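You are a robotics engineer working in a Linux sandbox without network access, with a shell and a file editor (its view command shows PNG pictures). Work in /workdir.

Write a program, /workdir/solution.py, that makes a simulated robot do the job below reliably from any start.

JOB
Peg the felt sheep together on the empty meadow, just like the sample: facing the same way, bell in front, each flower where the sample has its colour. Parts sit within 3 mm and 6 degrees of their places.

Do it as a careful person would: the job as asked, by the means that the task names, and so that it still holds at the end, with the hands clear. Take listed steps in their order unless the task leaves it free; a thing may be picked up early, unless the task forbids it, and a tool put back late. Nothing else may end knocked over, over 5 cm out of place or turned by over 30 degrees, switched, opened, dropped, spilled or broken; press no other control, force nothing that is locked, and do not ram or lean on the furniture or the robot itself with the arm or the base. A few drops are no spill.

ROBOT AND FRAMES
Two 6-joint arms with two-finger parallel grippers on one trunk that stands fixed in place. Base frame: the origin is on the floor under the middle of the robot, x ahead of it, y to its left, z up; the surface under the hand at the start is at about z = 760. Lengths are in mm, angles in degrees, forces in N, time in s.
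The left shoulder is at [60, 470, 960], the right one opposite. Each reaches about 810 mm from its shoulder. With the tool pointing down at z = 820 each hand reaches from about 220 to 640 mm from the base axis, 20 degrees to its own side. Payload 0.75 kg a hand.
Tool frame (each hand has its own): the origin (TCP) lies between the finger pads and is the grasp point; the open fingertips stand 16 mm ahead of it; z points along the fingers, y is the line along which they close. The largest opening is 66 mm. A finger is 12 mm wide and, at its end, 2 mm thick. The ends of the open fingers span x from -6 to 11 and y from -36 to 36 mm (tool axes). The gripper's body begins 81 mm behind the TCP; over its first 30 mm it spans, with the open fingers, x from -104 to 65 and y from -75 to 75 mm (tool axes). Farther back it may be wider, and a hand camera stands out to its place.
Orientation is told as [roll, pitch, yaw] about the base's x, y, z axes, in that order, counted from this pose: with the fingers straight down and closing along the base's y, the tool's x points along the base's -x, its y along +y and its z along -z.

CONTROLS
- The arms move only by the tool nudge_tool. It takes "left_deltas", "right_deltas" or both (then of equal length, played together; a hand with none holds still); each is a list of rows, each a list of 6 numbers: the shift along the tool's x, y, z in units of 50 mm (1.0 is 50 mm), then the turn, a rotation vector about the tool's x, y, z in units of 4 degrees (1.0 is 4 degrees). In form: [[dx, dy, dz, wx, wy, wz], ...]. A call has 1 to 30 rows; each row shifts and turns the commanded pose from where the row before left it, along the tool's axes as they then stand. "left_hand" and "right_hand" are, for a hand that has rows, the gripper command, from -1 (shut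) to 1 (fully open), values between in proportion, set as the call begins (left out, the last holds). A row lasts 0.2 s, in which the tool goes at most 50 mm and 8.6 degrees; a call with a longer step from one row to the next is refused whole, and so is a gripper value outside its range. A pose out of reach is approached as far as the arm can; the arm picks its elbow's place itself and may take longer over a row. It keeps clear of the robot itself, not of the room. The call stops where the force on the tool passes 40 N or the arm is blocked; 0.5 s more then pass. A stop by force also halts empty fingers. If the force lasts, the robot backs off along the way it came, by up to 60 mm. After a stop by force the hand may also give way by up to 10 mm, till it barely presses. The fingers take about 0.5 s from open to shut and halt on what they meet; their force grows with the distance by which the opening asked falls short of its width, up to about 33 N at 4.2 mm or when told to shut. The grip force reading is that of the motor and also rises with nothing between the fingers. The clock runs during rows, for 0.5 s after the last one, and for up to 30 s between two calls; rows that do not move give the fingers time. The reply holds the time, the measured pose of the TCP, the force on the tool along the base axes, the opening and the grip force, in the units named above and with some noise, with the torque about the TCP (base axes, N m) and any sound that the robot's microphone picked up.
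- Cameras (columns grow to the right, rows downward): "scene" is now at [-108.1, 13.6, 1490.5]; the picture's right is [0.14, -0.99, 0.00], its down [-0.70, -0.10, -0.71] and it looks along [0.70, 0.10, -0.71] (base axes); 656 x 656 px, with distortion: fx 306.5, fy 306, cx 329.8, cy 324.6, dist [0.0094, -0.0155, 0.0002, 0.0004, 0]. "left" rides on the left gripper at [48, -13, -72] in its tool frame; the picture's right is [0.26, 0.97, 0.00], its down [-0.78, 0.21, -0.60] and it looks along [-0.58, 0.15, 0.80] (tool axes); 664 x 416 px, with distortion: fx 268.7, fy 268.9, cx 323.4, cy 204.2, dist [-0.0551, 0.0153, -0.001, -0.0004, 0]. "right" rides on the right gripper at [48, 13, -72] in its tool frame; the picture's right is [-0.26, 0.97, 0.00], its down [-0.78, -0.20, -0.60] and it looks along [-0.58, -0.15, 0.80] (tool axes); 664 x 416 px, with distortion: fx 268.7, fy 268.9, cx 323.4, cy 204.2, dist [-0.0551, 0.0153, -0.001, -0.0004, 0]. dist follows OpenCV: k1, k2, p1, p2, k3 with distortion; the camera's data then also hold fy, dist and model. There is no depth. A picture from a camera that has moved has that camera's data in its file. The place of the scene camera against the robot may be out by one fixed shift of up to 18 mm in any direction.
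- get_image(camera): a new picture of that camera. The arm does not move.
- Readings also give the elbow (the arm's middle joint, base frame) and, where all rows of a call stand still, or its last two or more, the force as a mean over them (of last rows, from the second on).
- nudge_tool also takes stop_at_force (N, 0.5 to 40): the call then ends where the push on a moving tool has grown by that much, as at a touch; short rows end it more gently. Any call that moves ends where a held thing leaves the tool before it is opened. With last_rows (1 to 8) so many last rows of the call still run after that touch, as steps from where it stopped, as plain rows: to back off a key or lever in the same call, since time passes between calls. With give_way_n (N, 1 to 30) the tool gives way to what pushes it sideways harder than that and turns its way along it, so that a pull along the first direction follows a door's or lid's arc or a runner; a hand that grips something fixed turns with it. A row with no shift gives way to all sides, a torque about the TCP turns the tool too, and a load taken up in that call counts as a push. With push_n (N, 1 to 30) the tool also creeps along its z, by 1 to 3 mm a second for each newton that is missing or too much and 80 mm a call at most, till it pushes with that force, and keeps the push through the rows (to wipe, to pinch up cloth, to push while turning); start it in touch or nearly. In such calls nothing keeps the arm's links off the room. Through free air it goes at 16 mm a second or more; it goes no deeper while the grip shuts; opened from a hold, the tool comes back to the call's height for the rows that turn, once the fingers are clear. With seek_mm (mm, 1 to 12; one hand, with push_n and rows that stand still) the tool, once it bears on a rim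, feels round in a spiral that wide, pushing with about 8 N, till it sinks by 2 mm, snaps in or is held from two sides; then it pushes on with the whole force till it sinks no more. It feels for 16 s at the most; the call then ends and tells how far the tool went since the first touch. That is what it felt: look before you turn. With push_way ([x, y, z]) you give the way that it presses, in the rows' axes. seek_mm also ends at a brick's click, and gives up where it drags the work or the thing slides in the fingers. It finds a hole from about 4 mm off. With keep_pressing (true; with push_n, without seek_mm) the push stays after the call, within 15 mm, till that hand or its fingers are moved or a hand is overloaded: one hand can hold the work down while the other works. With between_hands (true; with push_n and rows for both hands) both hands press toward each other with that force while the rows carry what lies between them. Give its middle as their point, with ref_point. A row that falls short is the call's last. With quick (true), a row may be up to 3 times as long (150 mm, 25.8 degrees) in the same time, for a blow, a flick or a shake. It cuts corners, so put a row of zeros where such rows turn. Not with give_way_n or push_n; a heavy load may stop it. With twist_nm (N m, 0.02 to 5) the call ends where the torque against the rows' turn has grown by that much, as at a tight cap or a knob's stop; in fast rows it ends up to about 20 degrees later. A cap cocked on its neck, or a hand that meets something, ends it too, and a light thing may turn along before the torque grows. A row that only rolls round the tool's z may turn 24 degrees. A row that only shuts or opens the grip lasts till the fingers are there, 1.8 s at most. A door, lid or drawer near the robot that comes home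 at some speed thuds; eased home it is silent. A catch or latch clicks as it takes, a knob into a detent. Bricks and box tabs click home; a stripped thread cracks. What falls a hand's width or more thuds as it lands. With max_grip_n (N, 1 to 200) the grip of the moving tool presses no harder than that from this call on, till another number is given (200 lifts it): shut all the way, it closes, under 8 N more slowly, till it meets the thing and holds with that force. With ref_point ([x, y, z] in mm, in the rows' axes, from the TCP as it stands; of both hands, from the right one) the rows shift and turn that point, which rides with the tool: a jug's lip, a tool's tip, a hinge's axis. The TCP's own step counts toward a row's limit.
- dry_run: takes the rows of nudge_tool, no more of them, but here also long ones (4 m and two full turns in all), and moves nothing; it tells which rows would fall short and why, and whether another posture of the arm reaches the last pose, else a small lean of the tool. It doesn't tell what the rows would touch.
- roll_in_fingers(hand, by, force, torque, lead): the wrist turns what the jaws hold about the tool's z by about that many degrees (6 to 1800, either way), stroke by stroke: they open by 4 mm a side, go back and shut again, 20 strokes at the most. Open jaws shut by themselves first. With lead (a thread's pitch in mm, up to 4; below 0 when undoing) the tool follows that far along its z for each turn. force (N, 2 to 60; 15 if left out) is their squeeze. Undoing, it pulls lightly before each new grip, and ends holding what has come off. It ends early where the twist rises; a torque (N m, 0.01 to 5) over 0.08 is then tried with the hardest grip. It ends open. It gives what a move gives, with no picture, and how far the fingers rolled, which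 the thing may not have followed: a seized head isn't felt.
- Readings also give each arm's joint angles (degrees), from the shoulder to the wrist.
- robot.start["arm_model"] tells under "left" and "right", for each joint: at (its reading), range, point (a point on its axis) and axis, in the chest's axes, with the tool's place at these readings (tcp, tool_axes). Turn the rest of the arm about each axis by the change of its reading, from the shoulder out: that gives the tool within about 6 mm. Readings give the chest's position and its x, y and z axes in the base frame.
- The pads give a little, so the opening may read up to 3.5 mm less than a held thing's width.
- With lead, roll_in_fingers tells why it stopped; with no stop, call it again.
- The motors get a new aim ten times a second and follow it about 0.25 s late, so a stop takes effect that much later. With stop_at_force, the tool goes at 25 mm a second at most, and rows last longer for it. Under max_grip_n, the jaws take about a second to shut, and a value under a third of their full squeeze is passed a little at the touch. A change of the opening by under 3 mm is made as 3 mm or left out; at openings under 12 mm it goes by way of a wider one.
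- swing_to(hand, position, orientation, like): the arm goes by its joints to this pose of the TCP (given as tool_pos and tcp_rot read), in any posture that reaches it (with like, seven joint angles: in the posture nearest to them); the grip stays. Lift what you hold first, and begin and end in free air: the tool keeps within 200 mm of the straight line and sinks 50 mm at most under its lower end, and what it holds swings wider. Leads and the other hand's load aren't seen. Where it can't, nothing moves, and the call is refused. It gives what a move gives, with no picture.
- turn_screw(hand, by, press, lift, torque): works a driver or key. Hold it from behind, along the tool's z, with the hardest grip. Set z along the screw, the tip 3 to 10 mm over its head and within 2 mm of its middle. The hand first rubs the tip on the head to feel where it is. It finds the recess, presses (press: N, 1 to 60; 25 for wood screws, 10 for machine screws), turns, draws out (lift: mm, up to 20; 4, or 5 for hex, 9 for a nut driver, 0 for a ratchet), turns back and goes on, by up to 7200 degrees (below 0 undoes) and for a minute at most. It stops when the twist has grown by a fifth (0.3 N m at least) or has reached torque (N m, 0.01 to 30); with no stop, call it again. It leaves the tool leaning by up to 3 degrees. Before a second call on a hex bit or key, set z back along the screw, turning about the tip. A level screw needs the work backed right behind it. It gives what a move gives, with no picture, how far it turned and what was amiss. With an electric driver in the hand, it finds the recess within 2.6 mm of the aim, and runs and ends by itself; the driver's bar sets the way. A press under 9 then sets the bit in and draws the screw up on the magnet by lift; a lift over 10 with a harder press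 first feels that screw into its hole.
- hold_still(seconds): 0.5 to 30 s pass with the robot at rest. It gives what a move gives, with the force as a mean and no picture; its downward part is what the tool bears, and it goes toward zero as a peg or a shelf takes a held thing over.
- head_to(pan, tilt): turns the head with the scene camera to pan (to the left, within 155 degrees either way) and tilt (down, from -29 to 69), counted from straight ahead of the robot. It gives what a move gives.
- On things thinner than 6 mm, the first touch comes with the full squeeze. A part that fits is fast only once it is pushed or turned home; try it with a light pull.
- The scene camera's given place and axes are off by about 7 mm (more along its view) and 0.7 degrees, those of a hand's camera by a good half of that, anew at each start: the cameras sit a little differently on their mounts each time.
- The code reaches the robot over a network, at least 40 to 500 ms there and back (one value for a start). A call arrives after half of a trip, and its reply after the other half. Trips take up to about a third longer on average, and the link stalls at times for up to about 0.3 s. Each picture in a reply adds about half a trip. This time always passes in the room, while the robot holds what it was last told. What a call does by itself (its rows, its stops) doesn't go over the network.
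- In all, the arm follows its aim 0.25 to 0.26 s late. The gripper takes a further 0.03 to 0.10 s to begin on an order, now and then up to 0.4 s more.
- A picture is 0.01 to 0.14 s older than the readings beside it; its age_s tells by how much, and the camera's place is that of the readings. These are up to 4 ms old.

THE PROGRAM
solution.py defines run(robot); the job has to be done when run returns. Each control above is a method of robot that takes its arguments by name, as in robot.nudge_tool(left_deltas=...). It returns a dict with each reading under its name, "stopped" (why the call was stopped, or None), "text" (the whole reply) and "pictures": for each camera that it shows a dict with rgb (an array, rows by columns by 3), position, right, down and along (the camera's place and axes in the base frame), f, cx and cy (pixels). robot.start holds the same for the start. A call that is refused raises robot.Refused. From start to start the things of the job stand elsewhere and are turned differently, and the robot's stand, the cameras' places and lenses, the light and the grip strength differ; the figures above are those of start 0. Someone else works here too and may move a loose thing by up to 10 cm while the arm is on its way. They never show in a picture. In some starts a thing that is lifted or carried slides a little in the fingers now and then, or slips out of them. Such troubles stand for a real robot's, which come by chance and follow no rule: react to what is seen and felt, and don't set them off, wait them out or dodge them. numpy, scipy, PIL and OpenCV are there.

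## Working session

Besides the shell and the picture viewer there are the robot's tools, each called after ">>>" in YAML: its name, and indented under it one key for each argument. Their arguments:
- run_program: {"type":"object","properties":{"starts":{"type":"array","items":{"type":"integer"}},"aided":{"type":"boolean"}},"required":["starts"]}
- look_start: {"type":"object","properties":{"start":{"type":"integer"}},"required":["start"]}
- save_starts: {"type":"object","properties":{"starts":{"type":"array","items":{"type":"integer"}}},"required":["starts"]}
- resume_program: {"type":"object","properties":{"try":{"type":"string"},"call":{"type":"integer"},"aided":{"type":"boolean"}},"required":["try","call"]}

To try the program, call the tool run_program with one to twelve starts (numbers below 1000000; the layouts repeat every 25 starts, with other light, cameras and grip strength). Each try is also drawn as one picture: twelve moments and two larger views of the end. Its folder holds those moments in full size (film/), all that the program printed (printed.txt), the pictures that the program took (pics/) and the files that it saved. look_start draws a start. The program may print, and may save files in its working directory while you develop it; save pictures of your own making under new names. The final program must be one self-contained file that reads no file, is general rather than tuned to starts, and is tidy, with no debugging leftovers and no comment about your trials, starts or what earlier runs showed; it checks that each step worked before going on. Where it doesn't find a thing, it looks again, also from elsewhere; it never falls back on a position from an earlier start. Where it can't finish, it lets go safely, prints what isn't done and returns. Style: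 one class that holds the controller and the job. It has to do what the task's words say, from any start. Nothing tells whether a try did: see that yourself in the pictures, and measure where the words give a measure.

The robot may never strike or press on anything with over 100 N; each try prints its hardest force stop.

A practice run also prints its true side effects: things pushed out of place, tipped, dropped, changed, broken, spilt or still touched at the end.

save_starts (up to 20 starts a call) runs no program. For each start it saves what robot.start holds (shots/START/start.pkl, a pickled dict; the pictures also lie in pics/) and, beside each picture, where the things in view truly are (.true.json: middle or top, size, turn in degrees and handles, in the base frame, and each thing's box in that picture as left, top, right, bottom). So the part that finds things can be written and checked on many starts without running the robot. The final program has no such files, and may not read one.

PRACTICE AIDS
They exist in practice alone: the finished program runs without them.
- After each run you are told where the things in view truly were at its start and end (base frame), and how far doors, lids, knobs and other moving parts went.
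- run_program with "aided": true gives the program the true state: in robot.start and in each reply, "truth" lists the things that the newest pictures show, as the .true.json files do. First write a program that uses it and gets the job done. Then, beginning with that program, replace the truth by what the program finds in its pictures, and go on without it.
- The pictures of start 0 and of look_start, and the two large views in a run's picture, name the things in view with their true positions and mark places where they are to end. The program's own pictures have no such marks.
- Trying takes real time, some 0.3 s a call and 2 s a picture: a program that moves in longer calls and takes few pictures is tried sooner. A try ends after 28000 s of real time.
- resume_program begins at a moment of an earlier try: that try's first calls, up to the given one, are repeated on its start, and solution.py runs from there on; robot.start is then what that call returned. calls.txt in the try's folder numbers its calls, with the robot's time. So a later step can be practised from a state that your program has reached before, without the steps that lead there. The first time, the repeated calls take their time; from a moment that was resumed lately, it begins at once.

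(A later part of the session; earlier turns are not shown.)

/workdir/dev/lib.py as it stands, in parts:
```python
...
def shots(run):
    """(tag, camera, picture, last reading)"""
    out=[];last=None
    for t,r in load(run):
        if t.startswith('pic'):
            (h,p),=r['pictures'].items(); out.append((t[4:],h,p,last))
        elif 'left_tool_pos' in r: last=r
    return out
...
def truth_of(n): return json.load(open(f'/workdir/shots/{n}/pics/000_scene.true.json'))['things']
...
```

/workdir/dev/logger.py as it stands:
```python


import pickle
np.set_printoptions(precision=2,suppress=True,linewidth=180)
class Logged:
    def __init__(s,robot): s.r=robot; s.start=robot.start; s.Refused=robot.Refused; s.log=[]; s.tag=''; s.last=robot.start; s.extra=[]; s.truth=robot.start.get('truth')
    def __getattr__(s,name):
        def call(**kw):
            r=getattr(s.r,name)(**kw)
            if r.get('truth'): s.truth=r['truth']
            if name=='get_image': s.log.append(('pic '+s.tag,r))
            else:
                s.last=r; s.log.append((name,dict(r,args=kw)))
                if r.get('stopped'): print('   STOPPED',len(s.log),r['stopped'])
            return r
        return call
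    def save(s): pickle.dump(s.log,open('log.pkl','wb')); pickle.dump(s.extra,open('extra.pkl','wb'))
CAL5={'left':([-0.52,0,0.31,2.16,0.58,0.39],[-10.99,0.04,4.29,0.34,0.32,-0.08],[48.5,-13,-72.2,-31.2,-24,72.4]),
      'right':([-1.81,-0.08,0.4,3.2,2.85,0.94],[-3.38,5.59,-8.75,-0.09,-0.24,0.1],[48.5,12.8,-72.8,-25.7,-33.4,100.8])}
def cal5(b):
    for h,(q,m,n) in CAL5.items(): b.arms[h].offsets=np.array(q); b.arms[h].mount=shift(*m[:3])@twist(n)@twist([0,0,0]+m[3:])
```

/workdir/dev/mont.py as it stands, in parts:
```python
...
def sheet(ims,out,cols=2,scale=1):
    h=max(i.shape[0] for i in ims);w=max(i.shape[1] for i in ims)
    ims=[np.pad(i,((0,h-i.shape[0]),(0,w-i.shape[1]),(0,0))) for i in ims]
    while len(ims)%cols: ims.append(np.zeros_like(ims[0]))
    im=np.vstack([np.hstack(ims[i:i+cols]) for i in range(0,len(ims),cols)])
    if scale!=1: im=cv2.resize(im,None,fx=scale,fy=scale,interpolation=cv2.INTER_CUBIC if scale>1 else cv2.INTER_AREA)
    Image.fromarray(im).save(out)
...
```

```bash
cd /workdir; cat dev/f3.py; cat dev/e4.py; cat dev/f2.py; cat dev/f1.py
```

```text
exec(open('/workdir/dev/lib.py').read())
b=builder5();V=views_of('007_start5',b);V=type('L',(list,),{'index':lambda s,v:[id(x) for x in s].index(id(v))})(V);T=truth_of(5)
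def disc(r,centre,az,el,r2=None):
    F=shift(*centre)@turn('z',az)@turn('y',90-el); return carry(F,ring(r,r2,count=12)),F[:3,2]
def top(p,xy):
    u=np.sum(np.abs((xy[:,:2]-[p['c'][0],0])/p['r'][:2])**p['pw'],1)
    return np.c_[xy[:,:2],p['c'][1]+p['r'][2]*np.maximum(1-u,0.01)**(1/p['pw'])]
def head(p):
    sh=[piece(ovoid(p['r'],(p['c'][0],0,p['c'][1]),p['pw']),'black',trust=.5),piece(np.r_[ovoid(p['sr'],(p['sc'][0],0,p['sc'][1])),ovoid(p['mr'],(p['mc'][0],0,p['mc'][1]))],'black',trust=.5)]
    sh.append(piece(top(p,ring(p['th'][1],x=p['th'][0],count=12)),'pit',(-.2,0,1)))
    for s in(1,-1):
        sh.append(piece(top(p,squared((0,p['sl'][2],p['sl'][3]),x=p['sl'][0],y=s*p['sl'][1])),'pit',(0.1,s*.6,.8)))
        e=p['eye'];P,n=disc(e[3],(e[0],s*e[1],e[2]),s*e[4],e[5]);sh.append(piece(P,'white',n))
    e=p['nose'];P,n=disc(e[2],(e[0],0,e[1]),180,e[3]);sh.append(piece(P,'skin',n,on=1))
    return sh
def collar(p):
    r,h=p['r'],p['h']
    return [piece(turned((0,r-p['k']),(p['k'],r),(h-p['k'],r),(h,r-p['k'])),'red',trust=.5),piece(ovoid([p['b'][2]]*3,(p['b'][0],0,p['b'][1]),count=80),'gold'),piece(squared((h,p['s'],p['s'])),'pit',UP)]
def body(p):
    x=p['n'][0];z0,z1=p['n'][1:3];w,k=p['n'][3:5]
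    return [piece(ovoid(p['r'],(0,0,p['cz']),p['pw'],count=200),'wool',trust=.1),piece(squared((z0,w,w),(z1-k*p['n'][5],w,w),(z1,w-k,w-k),x=x),'peg'),
      piece(turned((z0-6,p['d']),(z0,p['d']),x=x),None,like='wool'),piece(carry(shift(p['t'][0],0,p['t'][1])@turn('y',p['t'][3]),ring(p['t'][2],count=12)),'pit',(.3,0,1))]
def flower(p,colour='blue'):
    sh=[piece(turned((0,p['s']),(p['pz'],p['s'])),'stem')]
    for a in range(0,360,60): sh.append(piece(carry(turn('z',a),ovoid(p['pr'],(p['pc'],0,p['pz']),count=50)),colour,trust=.5))
    sh.append(piece(ring(p['w'][0],z=p['w'][1],count=12),'white',UP,on=1))
    return sh
def ear(p):
    F=shift(0,*p['bc'])@turn('x',p['ba']);t=p['t']
    return [piece(carry(F,ovoid(p['br'],power=p['pw'])),'black',trust=.6),piece(squared((0,t[0]-t[3],t[1]-t[3]),(t[4],t[0],t[1]),(t[2],t[0],t[1])),'black'),
      piece(carry(F,ring(*p['pk'][:2],y=p['pk'][2],z=p['pk'][3],count=16)),'skin',F[:3,2])]
def tuft(p):
    sh=[piece(turned((0,p['s'][0]-p['s'][1]),(1,p['s'][0]),(15,p['s'][0])),'peg'),piece(ovoid([p['t'][0]]*3,(0,0,p['t'][1]),count=60),'wool',trust=.5)]
    for a in range(0,360,72): sh.append(piece(carry(turn('z',a),ovoid([p['l'][0]]*3,(p['l'][1],0,p['l'][2]),count=60)),'wool',trust=.5))
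    return sh
def leg(p):
    r,k,c,h=p['l'];return [piece(turned((0,r-k),(c,r),(h-c,r),(h,r-k)),'black')]
P=dict(
 head=(head,[11],dict(r=[24,18,17],c=[4,17],pw=2,sr=[7,7,7],sc=[-21,11],mr=[12,13,13],mc=[-8,14],th=[-4,3],sl=[12,10,4.5,2.5],eye=[-12,13,22,4.7,125,20],nose=[-27,14,4,25]),dict(r=2,c=2,pw=.2,sr=2,sc=2,mr=2,mc=2,th=[3,.5],sl=[3,2,1,1],eye=[3,3,3,1,15,15],nose=[3,3,1,15]),0,80),
 collar=(collar,[10],dict(r=15,h=8,k=1,b=[-18.5,4.3,4.3],s=5),dict(r=1,h=1,k=.5,b=1,s=1),-4,60),
 body=(body,[9],dict(r=[44,27,22],cz=22,pw=3,n=[-28,46,72,4.5,1.5,1.5],d=13,t=[32,41,3,15]),dict(r=3,cz=2,pw=1,n=[4,3,2,1,.7,.5],t=[4,3,.5,10]),0,130),
 flower=(flower,[7],dict(s=3,pz=37,pr=[4.6,4.3,3.8],pc=7,w=[4,42]),dict(s=.5,pz=2,pr=1,pc=1,w=1),0,65),
 ear=(ear,[12,13],dict(bc=[12,15.5],ba=5,br=[8,15,4.5],pw=2,t=[4,2,14,.5,1],pk=[4.5,9,2,3.8]),dict(bc=3,ba=10,br=2,pw=.2,t=[1,1,.01,.3,.3],pk=2,tilt=3),0,50),
 tuft=(tuft,[15],dict(s=[2.5,.3],t=[5.5,23.5],l=[6,4.3,17]),dict(s=.5,t=2,l=2),0,50),
 leg=(leg,[2],dict(l=[5.5,2,3,56]),dict(l=[.5,1,1,1]),0,80))
def go(name):
    fn,ids,par,sig,dx,mm=P[name];par={k:np.array(v,float) if np.ndim(v) else v for k,v in par.items()};sig=dict(sig)
    views=[v for v in V if v.tag.startswith(name)];which=[int(v.tag.endswith('2')) for v in views]
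    par['o']=np.array([T[i]['centre'][:2]+[T[i]['foot_top_z'][0] if name!='ear' else 760,T[i]['yaw']] for i in ids],float);par['e']=np.zeros((len(views),6));par['tilt']=-31.
    if name=='ear': par['o'][:,2]=761
    if name=='ear': par['o'][:,:2]-=[16*np.array([-np.sin(np.radians(y)),np.cos(np.radians(y))]) for y in par['o'][:,3]]
    if 0:par['o'][:,:2]-=[10*np.array([-np.sin(np.radians(y)),np.cos(np.radians(y))]) for y in par['o'][:,3]]*np.array(0.)
    def build(p):
        sh=fn(p);B=[]
        for k,v in enumerate(views):
            o=p['o'][which[k]];t=place(sh,shift(*o[:3])@turn('z',o[3])@shift(-dx)@turn('x',p['tilt'] if name=='ear' else 0))
            if name in('leg','flower'): t.floor=777
            B.append((b.tool_at(v.hand,v.joints+p['e'][k])@b.arms[v.hand].mount,[t],v.fingers))
        return B
    for rep in range(2):
      P_=[];B=build(par)
      for k,v in enumerate(views):
        v.pose=B[k][0];t=B[k][1][0];r=search(v,t,[t.pose],25 if rep==0 else 8)[0];P_.append(r.pose[:2,3]-t.pose[:2,3])
        if rep:
            step,sc=slide(v,t,[t]+v.fingers,14); line=outline(v,t,[t])
            mid=carry(t.pose,t.pivot); f=lambda e:project(Record(**dict(vars(v),pose=b.tool_at(v.hand,v.joints+e)@b.arms[v.hand].mount)),[mid])[0]
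            J=np.array([(f(np.eye(6)[j]*.1)-f(np.zeros(6)))/.1 for j in range(6)]).T; par['e'][k]=np.linalg.pinv(J)@step
      for w in set(which):
        if not rep: par['o'][w,:2]+=np.median([p for p,x in zip(P_,which) if x==w],0)
    so=[4,4,1.5,8 if name not in('tuft','flower') else 30]*len(ids)
    d,B=shape_fit(build,par,dict(o=so,e=.3),views,searches=(6,),verbose=False);par.update(d)
    so=[4,4,.5,3]*len(ids)
    for srch in((6,4,4),(3,3,2,2)):
        d,B=shape_fit(build,par,dict(sig,o=so,e=.25),views,searches=srch,verbose=False);par.update(d)
    pickle.dump((d,[(V.index(v),x[0],x[1][0]) for v,x in zip(views,B)]),open(f'dev/f3_{name}.pkl','wb'))
    r=np.concatenate([x[1] for x in d['_res']]);print(name,len(r),np.median(abs(r)),(abs(r)>1.3).mean());print({k:np.round(d[k],1).tolist() for k in list(sig)+['o']});print('  e',d['e'].std(0),[T[i]['centre']+[T[i]['yaw']] for i in ids])
    return [over(v,x[1],carry(x[1][0].pose,(np.concatenate([q.points for q in x[1][0].shape]).min(0)+np.concatenate([q.points for q in x[1][0].shape]).max(0))/2),mm,236) for v,x in zip(views,B)][:7]
if __name__=='__main__':
    sheet(sum([go(n) for n in sys.argv[1:]],[]),'v_a.png',7)

def boxes(truth):
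    out=[place([piece(squared((-t['size'][2]/2,t['size'][0]/2,t['size'][1]/2),(t['size'][2]/2,t['size'][0]/2,t['size'][1]/2)),None)],shift(*t['centre'])@turn('z',t['yaw'])) for t in truth]
    out.append(place([piece(squared((0,75,60),(165,75,60)),None)],shift(660,-130,760)))
    out.append(place([piece(squared((0,25,45),(35,25,45)),None)],shift(525,-55,760)))
    return np.concatenate([cloud(o) for o in out])
def view_pose(b,h,target,az,el,dist,pts):
    best=None
    eye=np.array(target)+dist*np.array([np.cos(np.radians(az))*np.cos(np.radians(el)),np.sin(np.radians(az))*np.cos(np.radians(el)),np.sin(np.radians(el))])
    for roll in range(0,360,15):
        for a in(-18,-8,0,10,20,28):
            cam=shift(*eye)@turn('z',az)@turn('y',-90-el)@turn('z',roll)@turn('x',a)
            tool=cam@inv(b.arms[h].mount); s=b.strain(h,tool)
            if not np.isfinite(s) or lowest(gripper(66),tool)<775: continue
            ways=(np.array(target)+ring(18,count=8)-eye);ways/=norm(ways)[:,None]
            if any(np.isfinite(hit_depths(eye,ways,tool,p)).any() for p in gripper(66)[:4]): continue
            c=s+abs(b.joints_for(h,tool)[5])/200+abs(a)/40+angle_between(tool[:3,2],np.array([0,0,-1]))/40
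            if (best is None or c<best[0]) and tool[0,3]-200*tool[0,2]>230 and clearance(gripper(66),tool,pts)>12: best=(c,tool)
def run(robot):
    R=Logged(robot); b=SheepBuilder(R); cal5(b)
    T=robot.start['truth']; T=T['things'] if isinstance(T,dict) else T
    pts=boxes(T); C=lambda i:np.array(T[i]['centre'],float)
    try:
        b.park('left')
        for h,items in(('right',[('head',11,125),('collar',10,125),('body',9,160),('flower',7,125)]),('left',[('ear1',12,120),('ear2',13,120),('tuft',15,125),('leg',2,130)])):
            for name,i,dist in items:
                n=0
                for az,el in[(180,22),(225,35),(270,22),(135,35),(90,22),(315,45),(45,45),(0,60),(200,80)]:
                    for dd in(0,25,50):
                        p=view_pose(b,h,C(i),az,el,dist+dd,pts)
                        if p is not None: break
                    if p is None: continue
                    print(name,az,el,dist+dd,b.joints_for(h,p))
                    b.travel(h,p); R.tag=name; b.look(h)
            b.park(h)
        h='right';rng=np.random.default_rng(0)
        for base in(shift(412,-42,860)@pointing(50,10),shift(540,-30,880)@pointing(43,38)):
            b.travel(h,base)
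            for pace in(1.0,3.0,0.5):
                for k in range(14):
                    goal=shift(*(rng.normal(0,1.5,3)))@base
                    a=b.arms[h];q0=a.joints.copy();lag=a.lag.copy()
                    b.straight(h,goal,pace)
                    R.extra.append((pace,q0,b.joints_for(h,goal),inverse(a,a.aim),a.joints.copy(),lag,difference(b.tool_at(h),goal)))
                print(pace,np.std([e[-1] for e in R.extra[-14:]],0),a.lag)
        b.park(h)
    finally: R.save()
exec(open('/workdir/dev/lib.py').read())
exec(open('dev/f1.py').read().split('par=dict')[0].split('for h in HANDS')[0]); exec('def finger'+open('dev/f1.py').read().split('def finger')[1].split('par=dict')[0])
def meadow(p):
    top=piece(np.r_[ring(*p['ab'],z=20,count=40),ring(*(np.array(p['ab'])+p['lip'][0]),z=20-p['lip'][1],count=40)],'grass',trust=0.2)
    sh=[top]
    for i in(-1,1):
        for j in(-1,1): sh.append(piece(ring(p['rl'],z=20,x=p['lx']+i*p['la'],y=p['ly']+j*p['lb']),'not grass',facing=(0,0,1)))
    for x,y in p['fl']: sh.append(piece(ring(p['rf'],z=20,x=x,y=y),'not grass',facing=(0,0,1)))
    return sh
A=[(5,x) for x in [shots('005_start5')[i] for i in(0,2,7,11,12,13,14,15,16,18,19,21,26,30,31,32,33)]+[shots('004_start5')[i] for i in(1,2)]+[shots('006_start5')[i] for i in(4,5,6)]]+[(4,shots('005_start4')[i]) for i in(0,2,7,11,12,13,14,15,17,22,26,27,28,29)]
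arm={h:arm_geometry(start_of(5),h) for h in HANDS}
par=dict(tw=4.93,t0=0,tt=1.64,a=[-16.57,3.16],b=[13.76,3],c=[-14,16],d=[11.25,15.8],gx=2.5,gp=0,gz=0,
  left5=[-10.9,0.1,4.6,0,0,0],right5=[-3.6,5.5,-8.7,0,0,0],left4=np.zeros(6),right4=np.zeros(6),
  qleft5=[-1.8,0,1.4,3.3,-0.6,-1],qright5=[-1.5,3.8,-4.5,3.0,3.5,1.2],qleft4=[-0.3,0.8,-0.9,-1.4,0.6,-2.2],qright4=[-1.4,3.5,-5.4,3.7,2.3,1.4],
  ab=[69,51],lip=[1,1.5],rl=5.7,rf=3.14,lx=0,ly=15.5,la=18,lb=10.5,fl=np.array([(-58.8,-9.1),(-30.4,-30.9),(5.5,-33.8),(37.8,-21.4)]))
for n in(4,5):
    t=truth_of(n)[0]; par[f'm{n}']=[t['centre'][0],t['centre'][1],t['yaw']]
par['e']=np.zeros((len(A),6))
views=[make_view(x[2],np.eye(4)) for n,x in A]
Q=[inverse(arm[x[1]],read_pose(x[3],x[1])) for n,x in A]
def mount(p,h,n): m=p[f'{h}{n}']; return shift(*m[:3])@NOMINAL[h]@twist(np.r_[0,0,0,m[3:]])
def build(p,me=True):
    B=[];M=meadow(p);F={}
    for k,((n,(t,h,pic,r)),q) in enumerate(zip(A,Q)):
        tool=forward(arm[h],q+p[f'q{h}{n}']+p['e'][k])[2]@shift(p['gx'],0,p['gz'])@turn('y',p['gp'])
        w=r[h+'_gripper_width']
        if w not in F: F[w]=finger(p,w)
        m=p[f'm{n}']
        B.append((tool@mount(p,h,n),[place(F[w],tool)]+[place(M,shift(m[0],m[1],TABLE)@turn('z',m[2]))]*me,[]))
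    return B
ms=[5,5,5,.4,.4,.4]
d,B=shape_fit(lambda p:build(p,False),par,dict(left4=ms,right4=ms),views,searches=(40,25,12,6,3));par.update(d)
sig=dict(left5=ms,right5=ms,left4=ms,right4=ms,qleft5=3,qright5=3,qleft4=3,qright4=3,m4=0.3,m5=0.3)
d,B=shape_fit(build,par,sig,views,searches=(25,15,8));par.update(d)
sig.update(gx=3,gp=2,gz=2,ab=3,lip=1,rl=1,rf=1,lx=3,ly=3,la=1,lb=1,fl=3,a=2,d=2,tw=1,tt=1)
d,B=shape_fit(build,par,sig,views,searches=(5,3));par.update(d)
show(d,sig)
sig['e']=0.05
d,B=shape_fit(build,par,sig,views,searches=(2,));par.update(d)
show(d,[k for k in sig if k!='e'])
print(d['e'].std(0))
pickle.dump(d,open('dev/f2.pkl','wb'))
sheet([draw(views[i],B[i][1][1:],B[i][1][:1],zoom=2,size=(270,220)) for i in(0,3,8,10,22,30)],'v_a.png',3)
exec(open('/workdir/dev/lib.py').read())
S=shots('006_start5')
for h in HANDS:
    M=[untwist(inv(read_pose(start_of(n),h))@given_camera(start_of(n)['pictures'][h])) for n in range(30)]
    print(h,np.mean(M,0),np.std(M,0))
def finger(p,op):
    out=[]
    for s in(1,-1):
        y=lambda v:s*(op/2+v)
        tip=[(-p['tw'],y(p['t0']),16),(p['tw'],y(p['t0']),16),(-p['tw'],y(p['tt']),16),(p['tw'],y(p['tt']),16)]
        base=[(p['a'][0],y(p['a'][1]),-16),(p['b'][0],y(p['b'][1]),-16),(p['c'][0],y(p['c'][1]),-16),(p['d'][0],y(p['d'][1]),-16)]
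        out.append(piece(tip+base,'finger'))
        b=np.array(base); up=b+(b-np.array(tip)[[0,1,2,3]])*1.2
        out.append(piece(np.r_[b+[0,0,3],up],None,like='finger'))
    return out
par=dict(tw=5,t0=0,tt=1.2,a=[-16.7,3],b=[14,3],c=[-14,16],d=[10.8,16],ml=[-10,0.5,4.6,0,0,0],mr=[-1.2,3.6,-8.5,0,0,0],ms=np.zeros((12,6)))
idx=[0,1,2,4,5,6]
views=[make_view(S[i][2],np.eye(4)) for i in idx]
def build(p):
    B=[]
    for i in idx:
        t,h,pic,r=S[i]; m=p['ml'] if h=='left' else p['mr']
        B.append((shift(*m[:3])@NOMINAL[h]@twist(np.r_[0,0,0,m[3:]]),[place(finger(p,r[h+'_gripper_width']),np.eye(4))],[]))
    return B
d,B=shape_fit(build,par,dict(tw=1,tt=1,t0=0.3,a=3,b=3,c=3,d=3,ml=[5,5,5,1,1,1],mr=[5,5,5,1,1,1]),views,searches=(14,8,4,2))
show(d,['tw','t0','tt','a','b','c','d','ml','mr'])
sheet([draw(v,b[1],zoom=1.6,size=(340,230),centre=(330,200)) for v,b in zip(views,B)],'v_a.png',3)
```

View /workdir/start0/pics/000_scene.png

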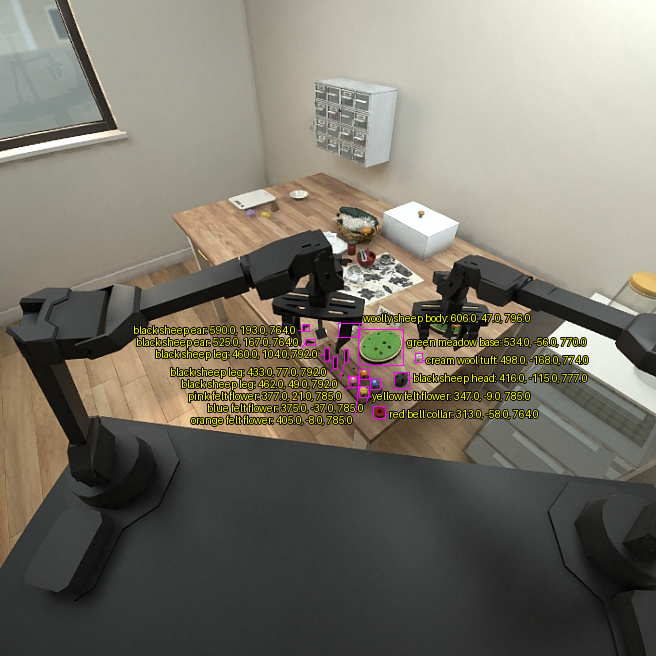

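View /workdir/v_layouts.png

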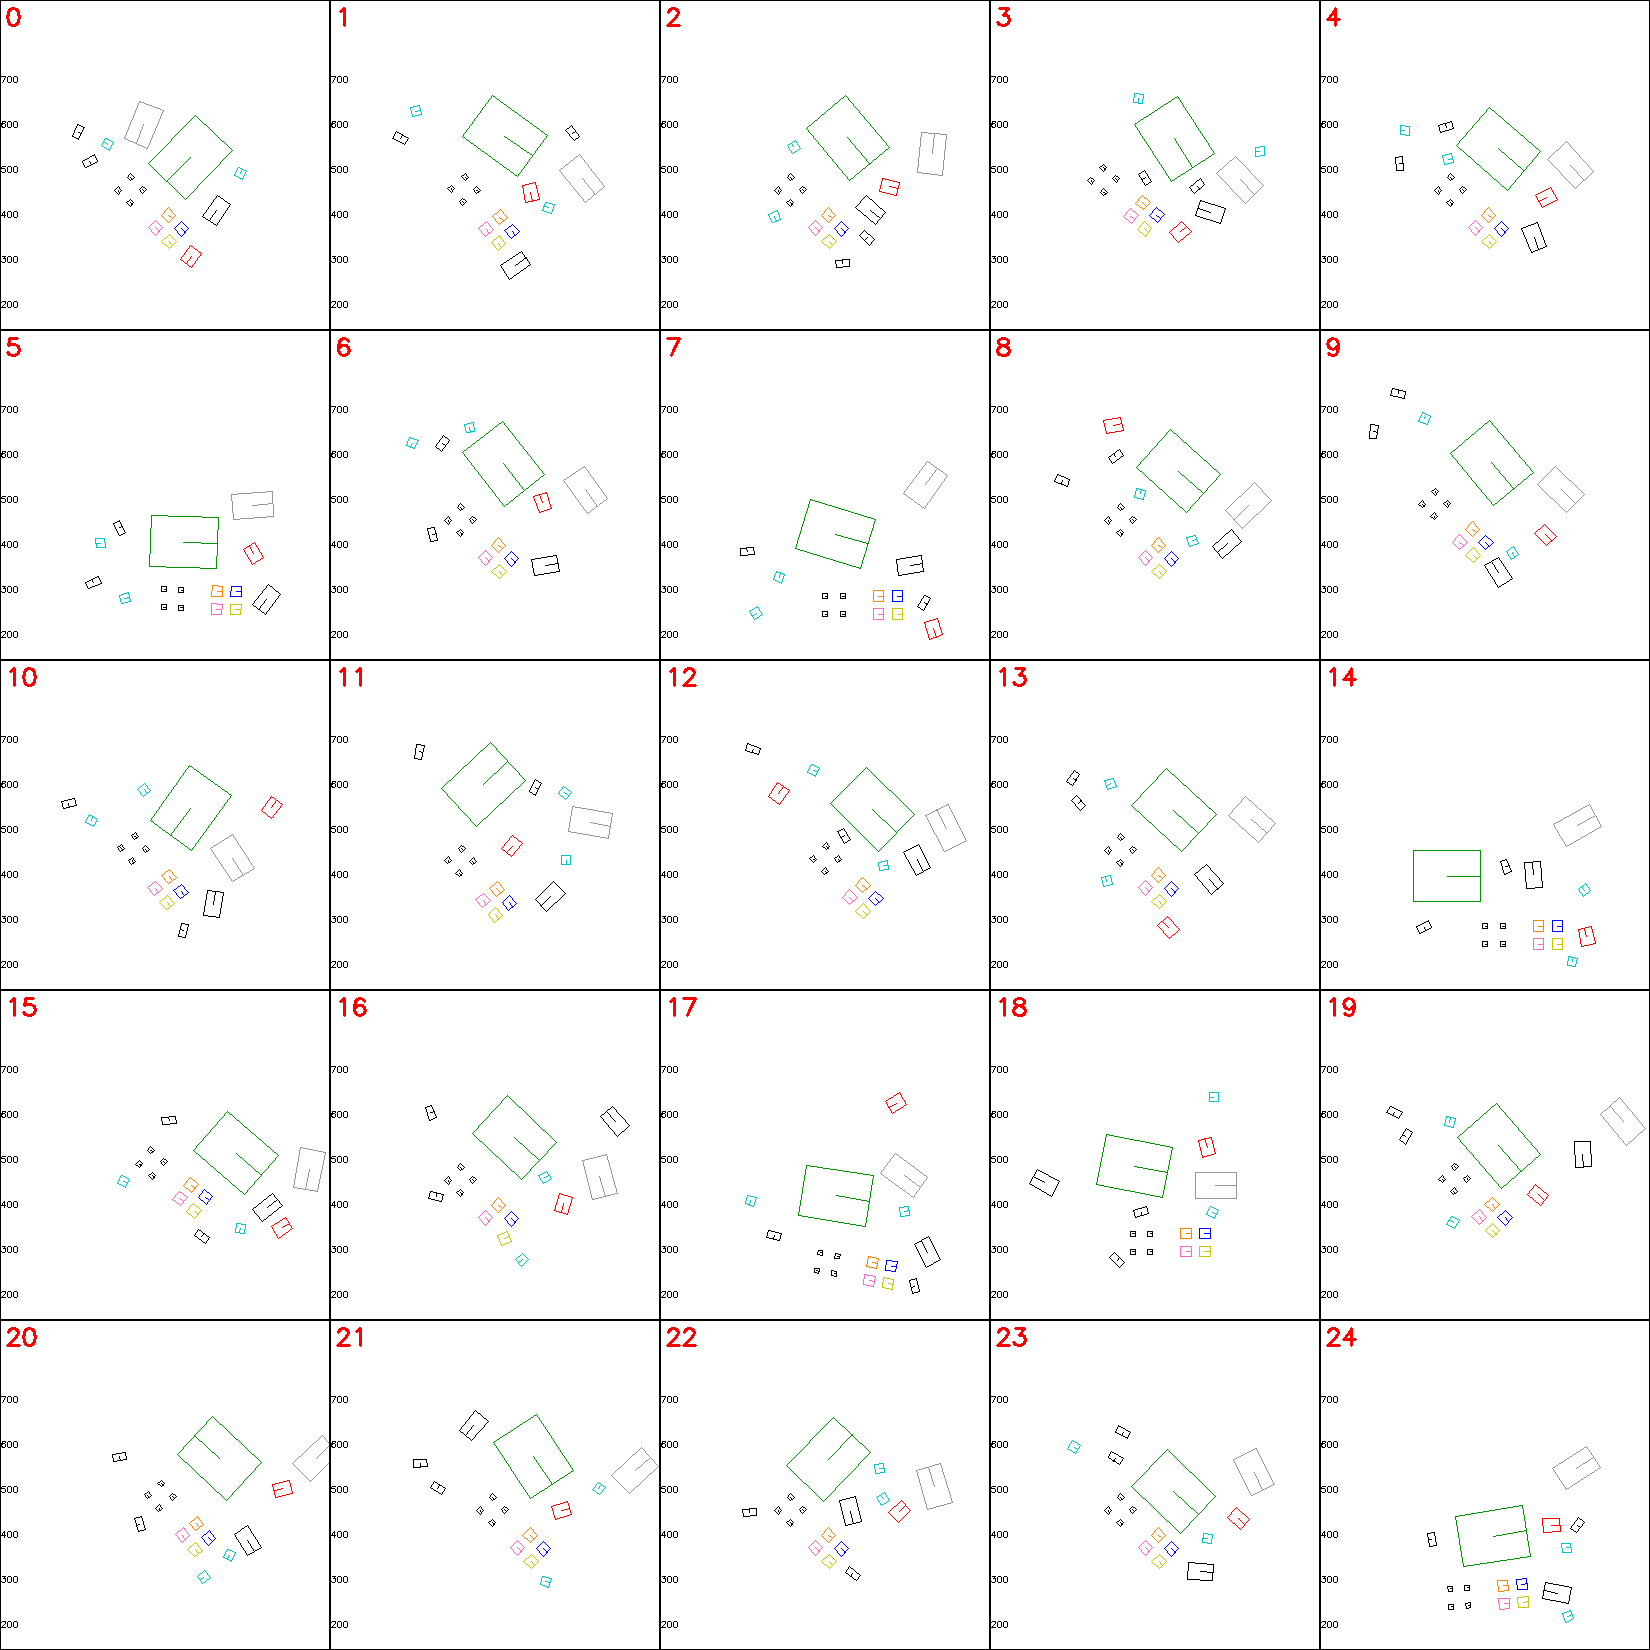

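```bash
cd /workdir; cat dev/mont.py; python3 - <<'E'
exec(open('/workdir/dev/lib.py').read())
for i,(t,h,p,r) in enumerate(shots('004_start5')): print(i,t,h,np.round(p['position']),np.round(p['along'],2))
for t in truth_of(5): print(t)
E
ls runs/007_start5 runs/007_start5/film; ls pics | head
```

```text
import sys,pickle,numpy as np,cv2
from PIL import Image
def pics(run):
    L=pickle.load(open(f'{run}/log.pkl','rb'))
    return [(t,r) for t,r in L if t.startswith('pic')]
def sheet(ims,out,cols=2,scale=1):
    h=max(i.shape[0] for i in ims);w=max(i.shape[1] for i in ims)
    ims=[np.pad(i,((0,h-i.shape[0]),(0,w-i.shape[1]),(0,0))) for i in ims]
    while len(ims)%cols: ims.append(np.zeros_like(ims[0]))
    im=np.vstack([np.hstack(ims[i:i+cols]) for i in range(0,len(ims),cols)])
    if scale!=1: im=cv2.resize(im,None,fx=scale,fy=scale,interpolation=cv2.INTER_CUBIC if scale>1 else cv2.INTER_AREA)
    Image.fromarray(im).save(out)
if __name__=='__main__':
    P=pics(sys.argv[1]); idx=eval(sys.argv[2]); ims=[]
    for i in idx:
        t,r=P[i]; (c,p),=r['pictures'].items()
        im=p['rgb'] if c=='scene' else p['rgb'][::-1,::-1]
        im=im.copy(); cv2.putText(im,f'{i} {t[4:]}',(5,20),0,0.6,(255,255,0),2); ims.append(im)
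    sheet(ims,sys.argv[3],int(sys.argv[4]) if len(sys.argv)>4 else 2,float(sys.argv[5]) if len(sys.argv)>5 else 1)
0  scene [-110.  -13. 1488.] [ 0.68 -0.09 -0.72]
1  right [352. -30. 973.] [ 0.57 -0.15 -0.8 ]
2  right [354. -27. 906.] [ 0.58 -0.15 -0.8 ]
3  right [ 445. -180.  942.] [ 0.56 -0.16 -0.81]
4  right [ 340. -184.  880.] [ 0.57 -0.15 -0.81]
5  right [ 337. -186.  925.] [ 0.56 -0.16 -0.81]
6  right [ 237. -213.  902.] [ 0.57 -0.15 -0.8 ]
7  right [ 248. -262.  902.] [ 0.42  0.42 -0.8 ]
8  right [ 234. -215.  969.] [ 0.57 -0.16 -0.81]
9  right [ 236. -120.  912.] [ 0.58 -0.15 -0.8 ]
10  right [ 236. -120.  965.] [ 0.57 -0.17 -0.81]
11  right [ 398. -117. 1072.] [ 0.57 -0.15 -0.81]
12  right [ 475. -115. 1031.] [ 0.81 -0.15 -0.57]
13  right [ 483. -118.  929.] [ 0.89 -0.15 -0.42]
14  left [395.  90. 923.] [ 0.57  0.16 -0.81]
15  left [398.  88. 877.] [ 0.58  0.15 -0.8 ]
16  left [409. 137. 874.] [ 0.43 -0.41 -0.8 ]
17  left [361. 129. 886.] [ 0.57  0.16 -0.81]
18  left [275. 147. 868.] [ 0.57  0.16 -0.8 ]
19  left [273. 150. 964.] [ 0.57  0.17 -0.81]
{'name': 'green meadow base', 'centre': [412.0, -42.0, 770.0], 'size': [150.0, 114.0, 20.0], 'yaw': -92.0, 'tilt': 0, 'foot_top_z': [760.0, 780.0], 'box': [280, 352, 339, 391]}
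{'name': 'black sheep leg', 'centre': [267.0, 3.0, 792.0], 'size': [11.0, 11.0, 56.0], 'yaw': -92.0, 'tilt': 0, 'foot_top_z': [764.0, 820.0], 'box': [291, 411, 298, 425]}
{'name': 'black sheep leg', 'centre': [307.0, 2.0, 792.0], 'size': [11.0, 11.0, 56.0], 'yaw': -92.0, 'tilt': 0, 'foot_top_z': [764.0, 820.0], 'box': [291, 395, 298, 409]}
{'name': 'black sheep leg', 'centre': [266.0, -35.0, 792.0], 'size': [11.0, 11.0, 56.0], 'yaw': -92.0, 'tilt': 0, 'foot_top_z': [764.0, 820.0], 'box': [309, 409, 314, 423]}
{'name': 'black sheep leg', 'centre': [305.0, -36.0, 792.0], 'size': [11.0, 11.0, 56.0], 'yaw': -92.0, 'tilt': 0, 'foot_top_z': [764.0, 820.0], 'box': [307, 393, 313, 407]}
{'name': 'yellow felt flower', 'centre': [262.0, -157.0, 785.0], 'size': [23.0, 23.0, 43.0], 'yaw': -92.0, 'tilt': 0, 'foot_top_z': [764.0, 807.0], 'box': [359, 405, 371, 417]}
{'name': 'pink felt flower', 'centre': [263.0, -115.0, 785.0], 'size': [23.0, 23.0, 43.0], 'yaw': -92.0, 'tilt': 0, 'foot_top_z': [764.0, 807.0], 'box': [341, 406, 352, 419]}
{'name': 'blue felt flower', 'centre': [302.0, -158.0, 785.0], 'size': [23.0, 23.0, 43.0], 'yaw': -92.0, 'tilt': 0, 'foot_top_z': [764.0, 807.0], 'box': [357, 390, 367, 402]}
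{'name': 'orange felt flower', 'centre': [303.0, -116.0, 785.0], 'size': [23.0, 23.0, 43.0], 'yaw': -92.0, 'tilt': 0, 'foot_top_z': [764.0, 807.0], 'box': [339, 392, 349, 404]}
{'name': 'woolly sheep body', 'centre': [494.0, -195.0, 796.0], 'size': [90.0, 56.0, 72.0], 'yaw': -86.0, 'tilt': 0, 'foot_top_z': [760.0, 832.0], 'box': [344, 326, 377, 351]}
{'name': 'red bell collar', 'centre': [387.0, -197.0, 764.0], 'size': [38.0, 30.0, 9.0], 'yaw': 32.0, 'tilt': 0, 'foot_top_z': [760.0, 769.0], 'box': [362, 366, 374, 378]}
{'name': 'black sheep head', 'centre': [284.0, -226.0, 777.0], 'size': [57.0, 36.0, 34.0], 'yaw': 142.0, 'tilt': 0, 'foot_top_z': [760.0, 794.0], 'box': [381, 394, 398, 415]}
{'name': 'black sheep ear', 'centre': [444.0, 101.0, 764.0], 'size': [16.0, 30.0, 20.0], 'yaw': -64.0, 'tilt': 31, 'foot_top_z': [746.0, 781.0], 'box': [250, 363, 259, 373]}
{'name': 'black sheep ear', 'centre': [322.0, 159.0, 764.0], 'size': [16.0, 30.0, 20.0], 'yaw': 24.0, 'tilt': 31, 'foot_top_z': [746.0, 781.0], 'box': [223, 407, 236, 416]}
{'name': 'cream wool tuft', 'centre': [410.0, 144.0, 774.0], 'size': [20.0, 20.0, 29.0], 'yaw': 94.0, 'tilt': 0, 'foot_top_z': [760.0, 789.0], 'box': [232, 373, 241, 382]}
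{'name': 'cream wool tuft', 'centre': [287.0, 89.0, 774.0], 'size': [20.0, 20.0, 29.0], 'yaw': -75.0, 'tilt': 0, 'foot_top_z': [760.0, 789.0], 'box': [253, 413, 263, 423]}
runs/007_start5:
calls.txt
extra.pkl
film
film.png
log.pkl
pics
printed.txt
solution.py

runs/007_start5/film:
00_0s.png
01_35s.png
02_67s.png
03_97s.png
04_139s.png
05_180s.png
06_234s.png
07_303s.png
08_385s.png
09_484s.png
10_604s.png
11_735s.png
```

View /workdir/v_a.png

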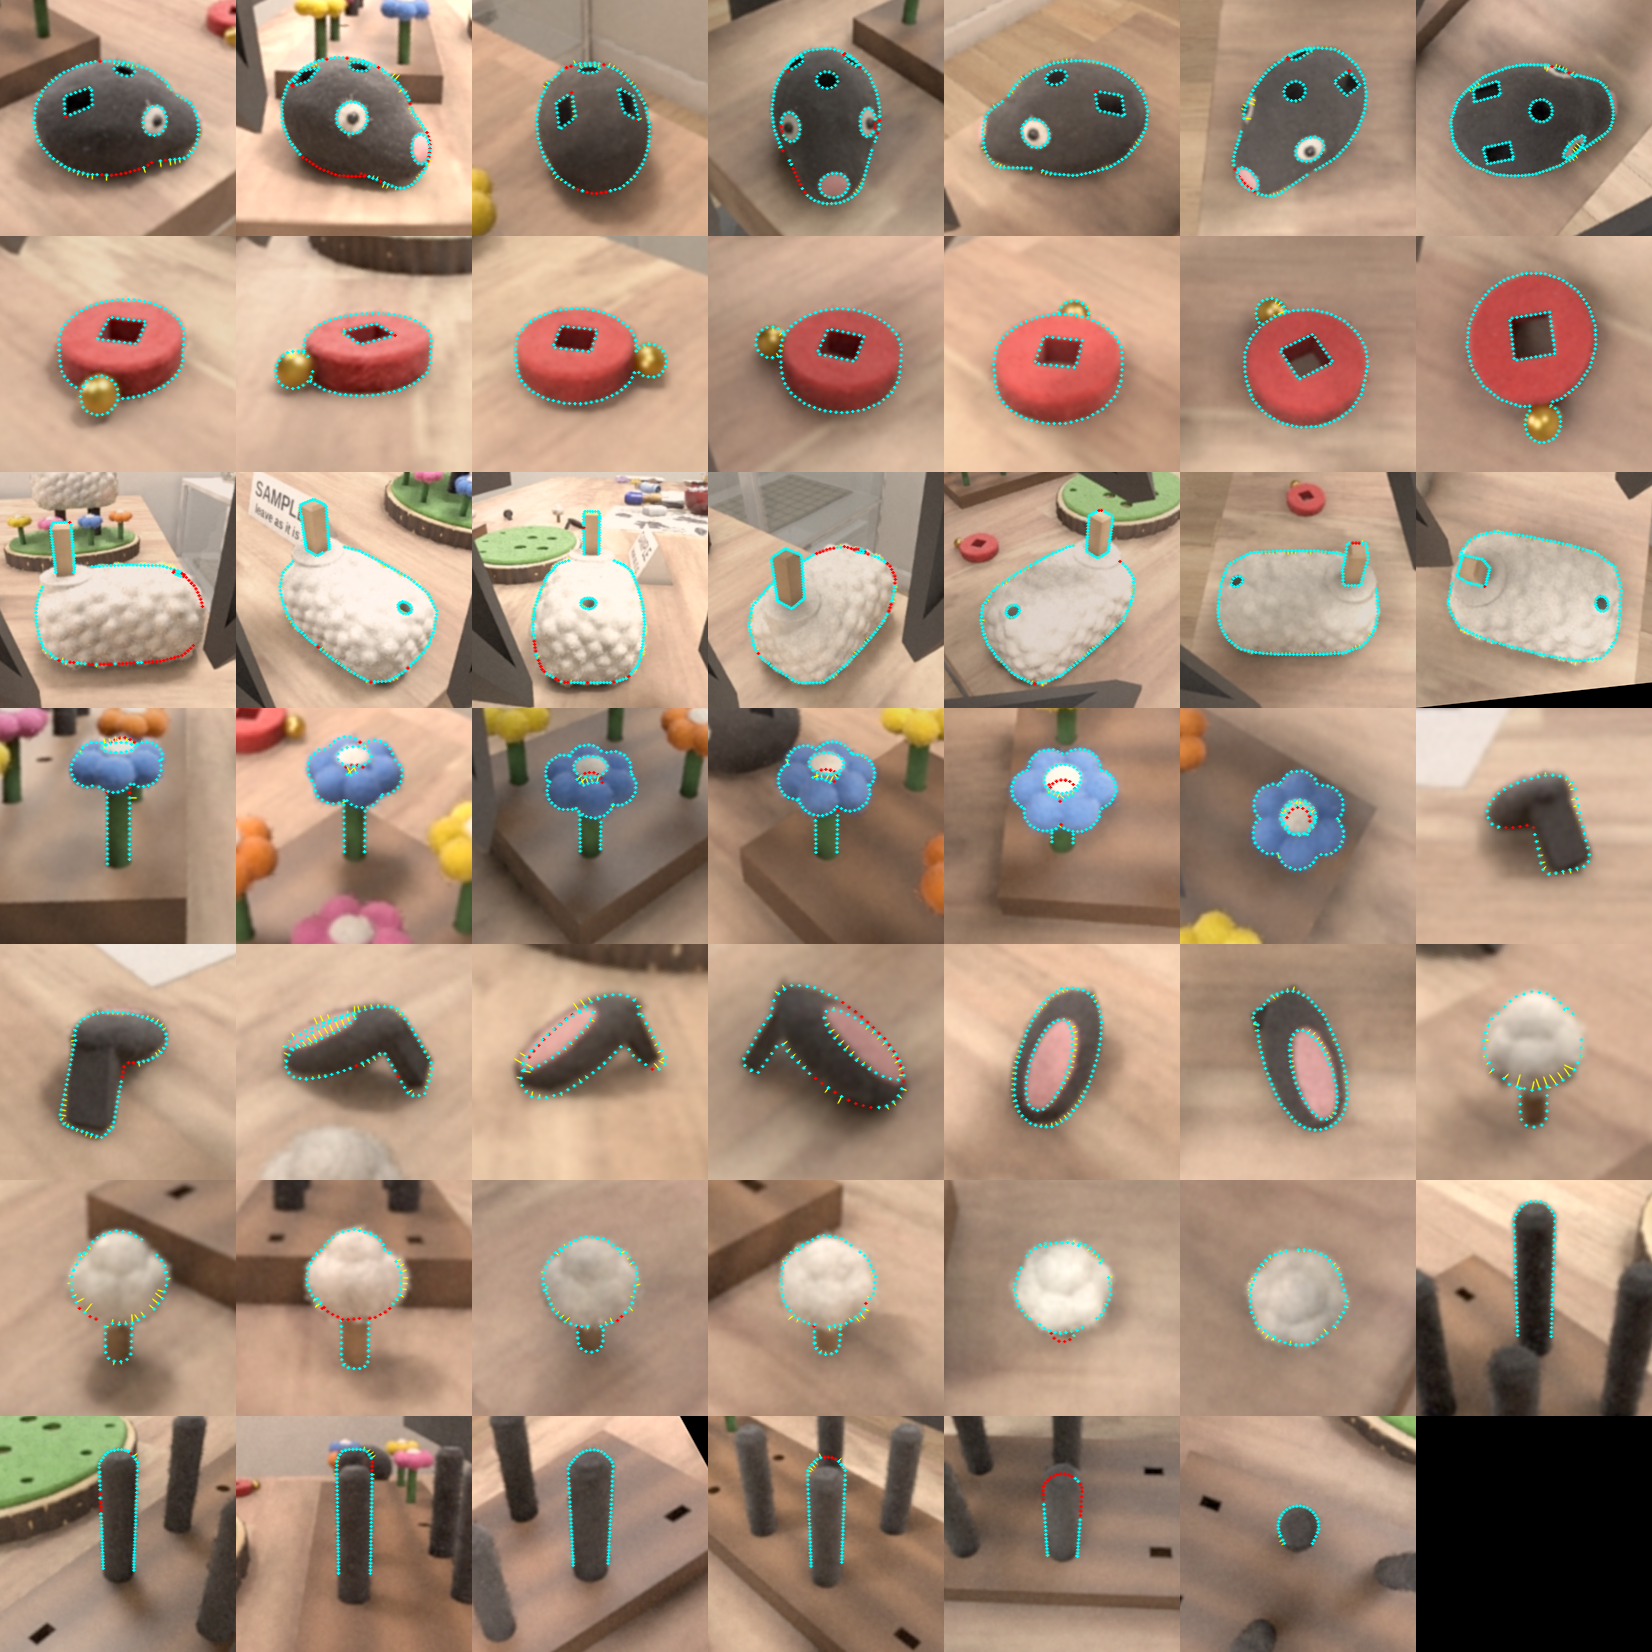

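```bash
cd /workdir; python3 - <<'E'
exec(open('/workdir/dev/lib.py').read())
S=shots('004_start5')
ims=[]
for i,(c,s) in {11:((330,260),260),12:((330,210),300),13:((330,210),400)}.items():
    im=S[i][2]['rgb'][::-1,::-1]
    ims.append(cv2.resize(im,None,fx=1.5,fy=1.5,interpolation=cv2.INTER_CUBIC))
sheet(ims[1:],'v_b.png',1)
E
sed -i "s/@turn('x',p\['tilt'\] if name=='ear' else 0))/@(turn('x',p['tilt'][which[k]][0])@turn('y',p['tilt'][which[k]][1]) if name=='ear' else np.eye(4)))/; s/par\['tilt'\]=-31\./par['tilt']=np.array([[-28.,0],[-28,0]])/; s/pk=2,tilt=3)/pk=2,tilt=10)/; s/d,B=shape_fit(build,par,dict(o=so,e=.3)/d,B=shape_fit(build,par,dict(o=so,e=.3,tilt=10)/" dev/f3.py; time python3 dev/f3.py ear
```

```text
ear 1181 0.23556242267396338 0.028789161727349702
{'bc': [11.8, 14.3], 'ba': -3.3, 'br': [7.8, 14.6, 5.0], 'pw': 2.2, 't': [3.9, 2.0, 14.0, 0.6, 1.3], 'pk': [4.1, 9.4, 2.7, 4.2], 'tilt': [[-28.2, -12.4], [-28.7, -13.0]], 'o': [[423.0, 91.3, 760.5, -70.6], [321.4, 144.4, 760.8, 17.3]]}
  e [0.19 0.13 0.18 0.12 0.16 0.05] [[444.0, 101.0, 764.0, -64.0], [322.0, 159.0, 764.0, 24.0]]
real	0m11.988s
user	0m15.199s
sys	0m0.308s
```

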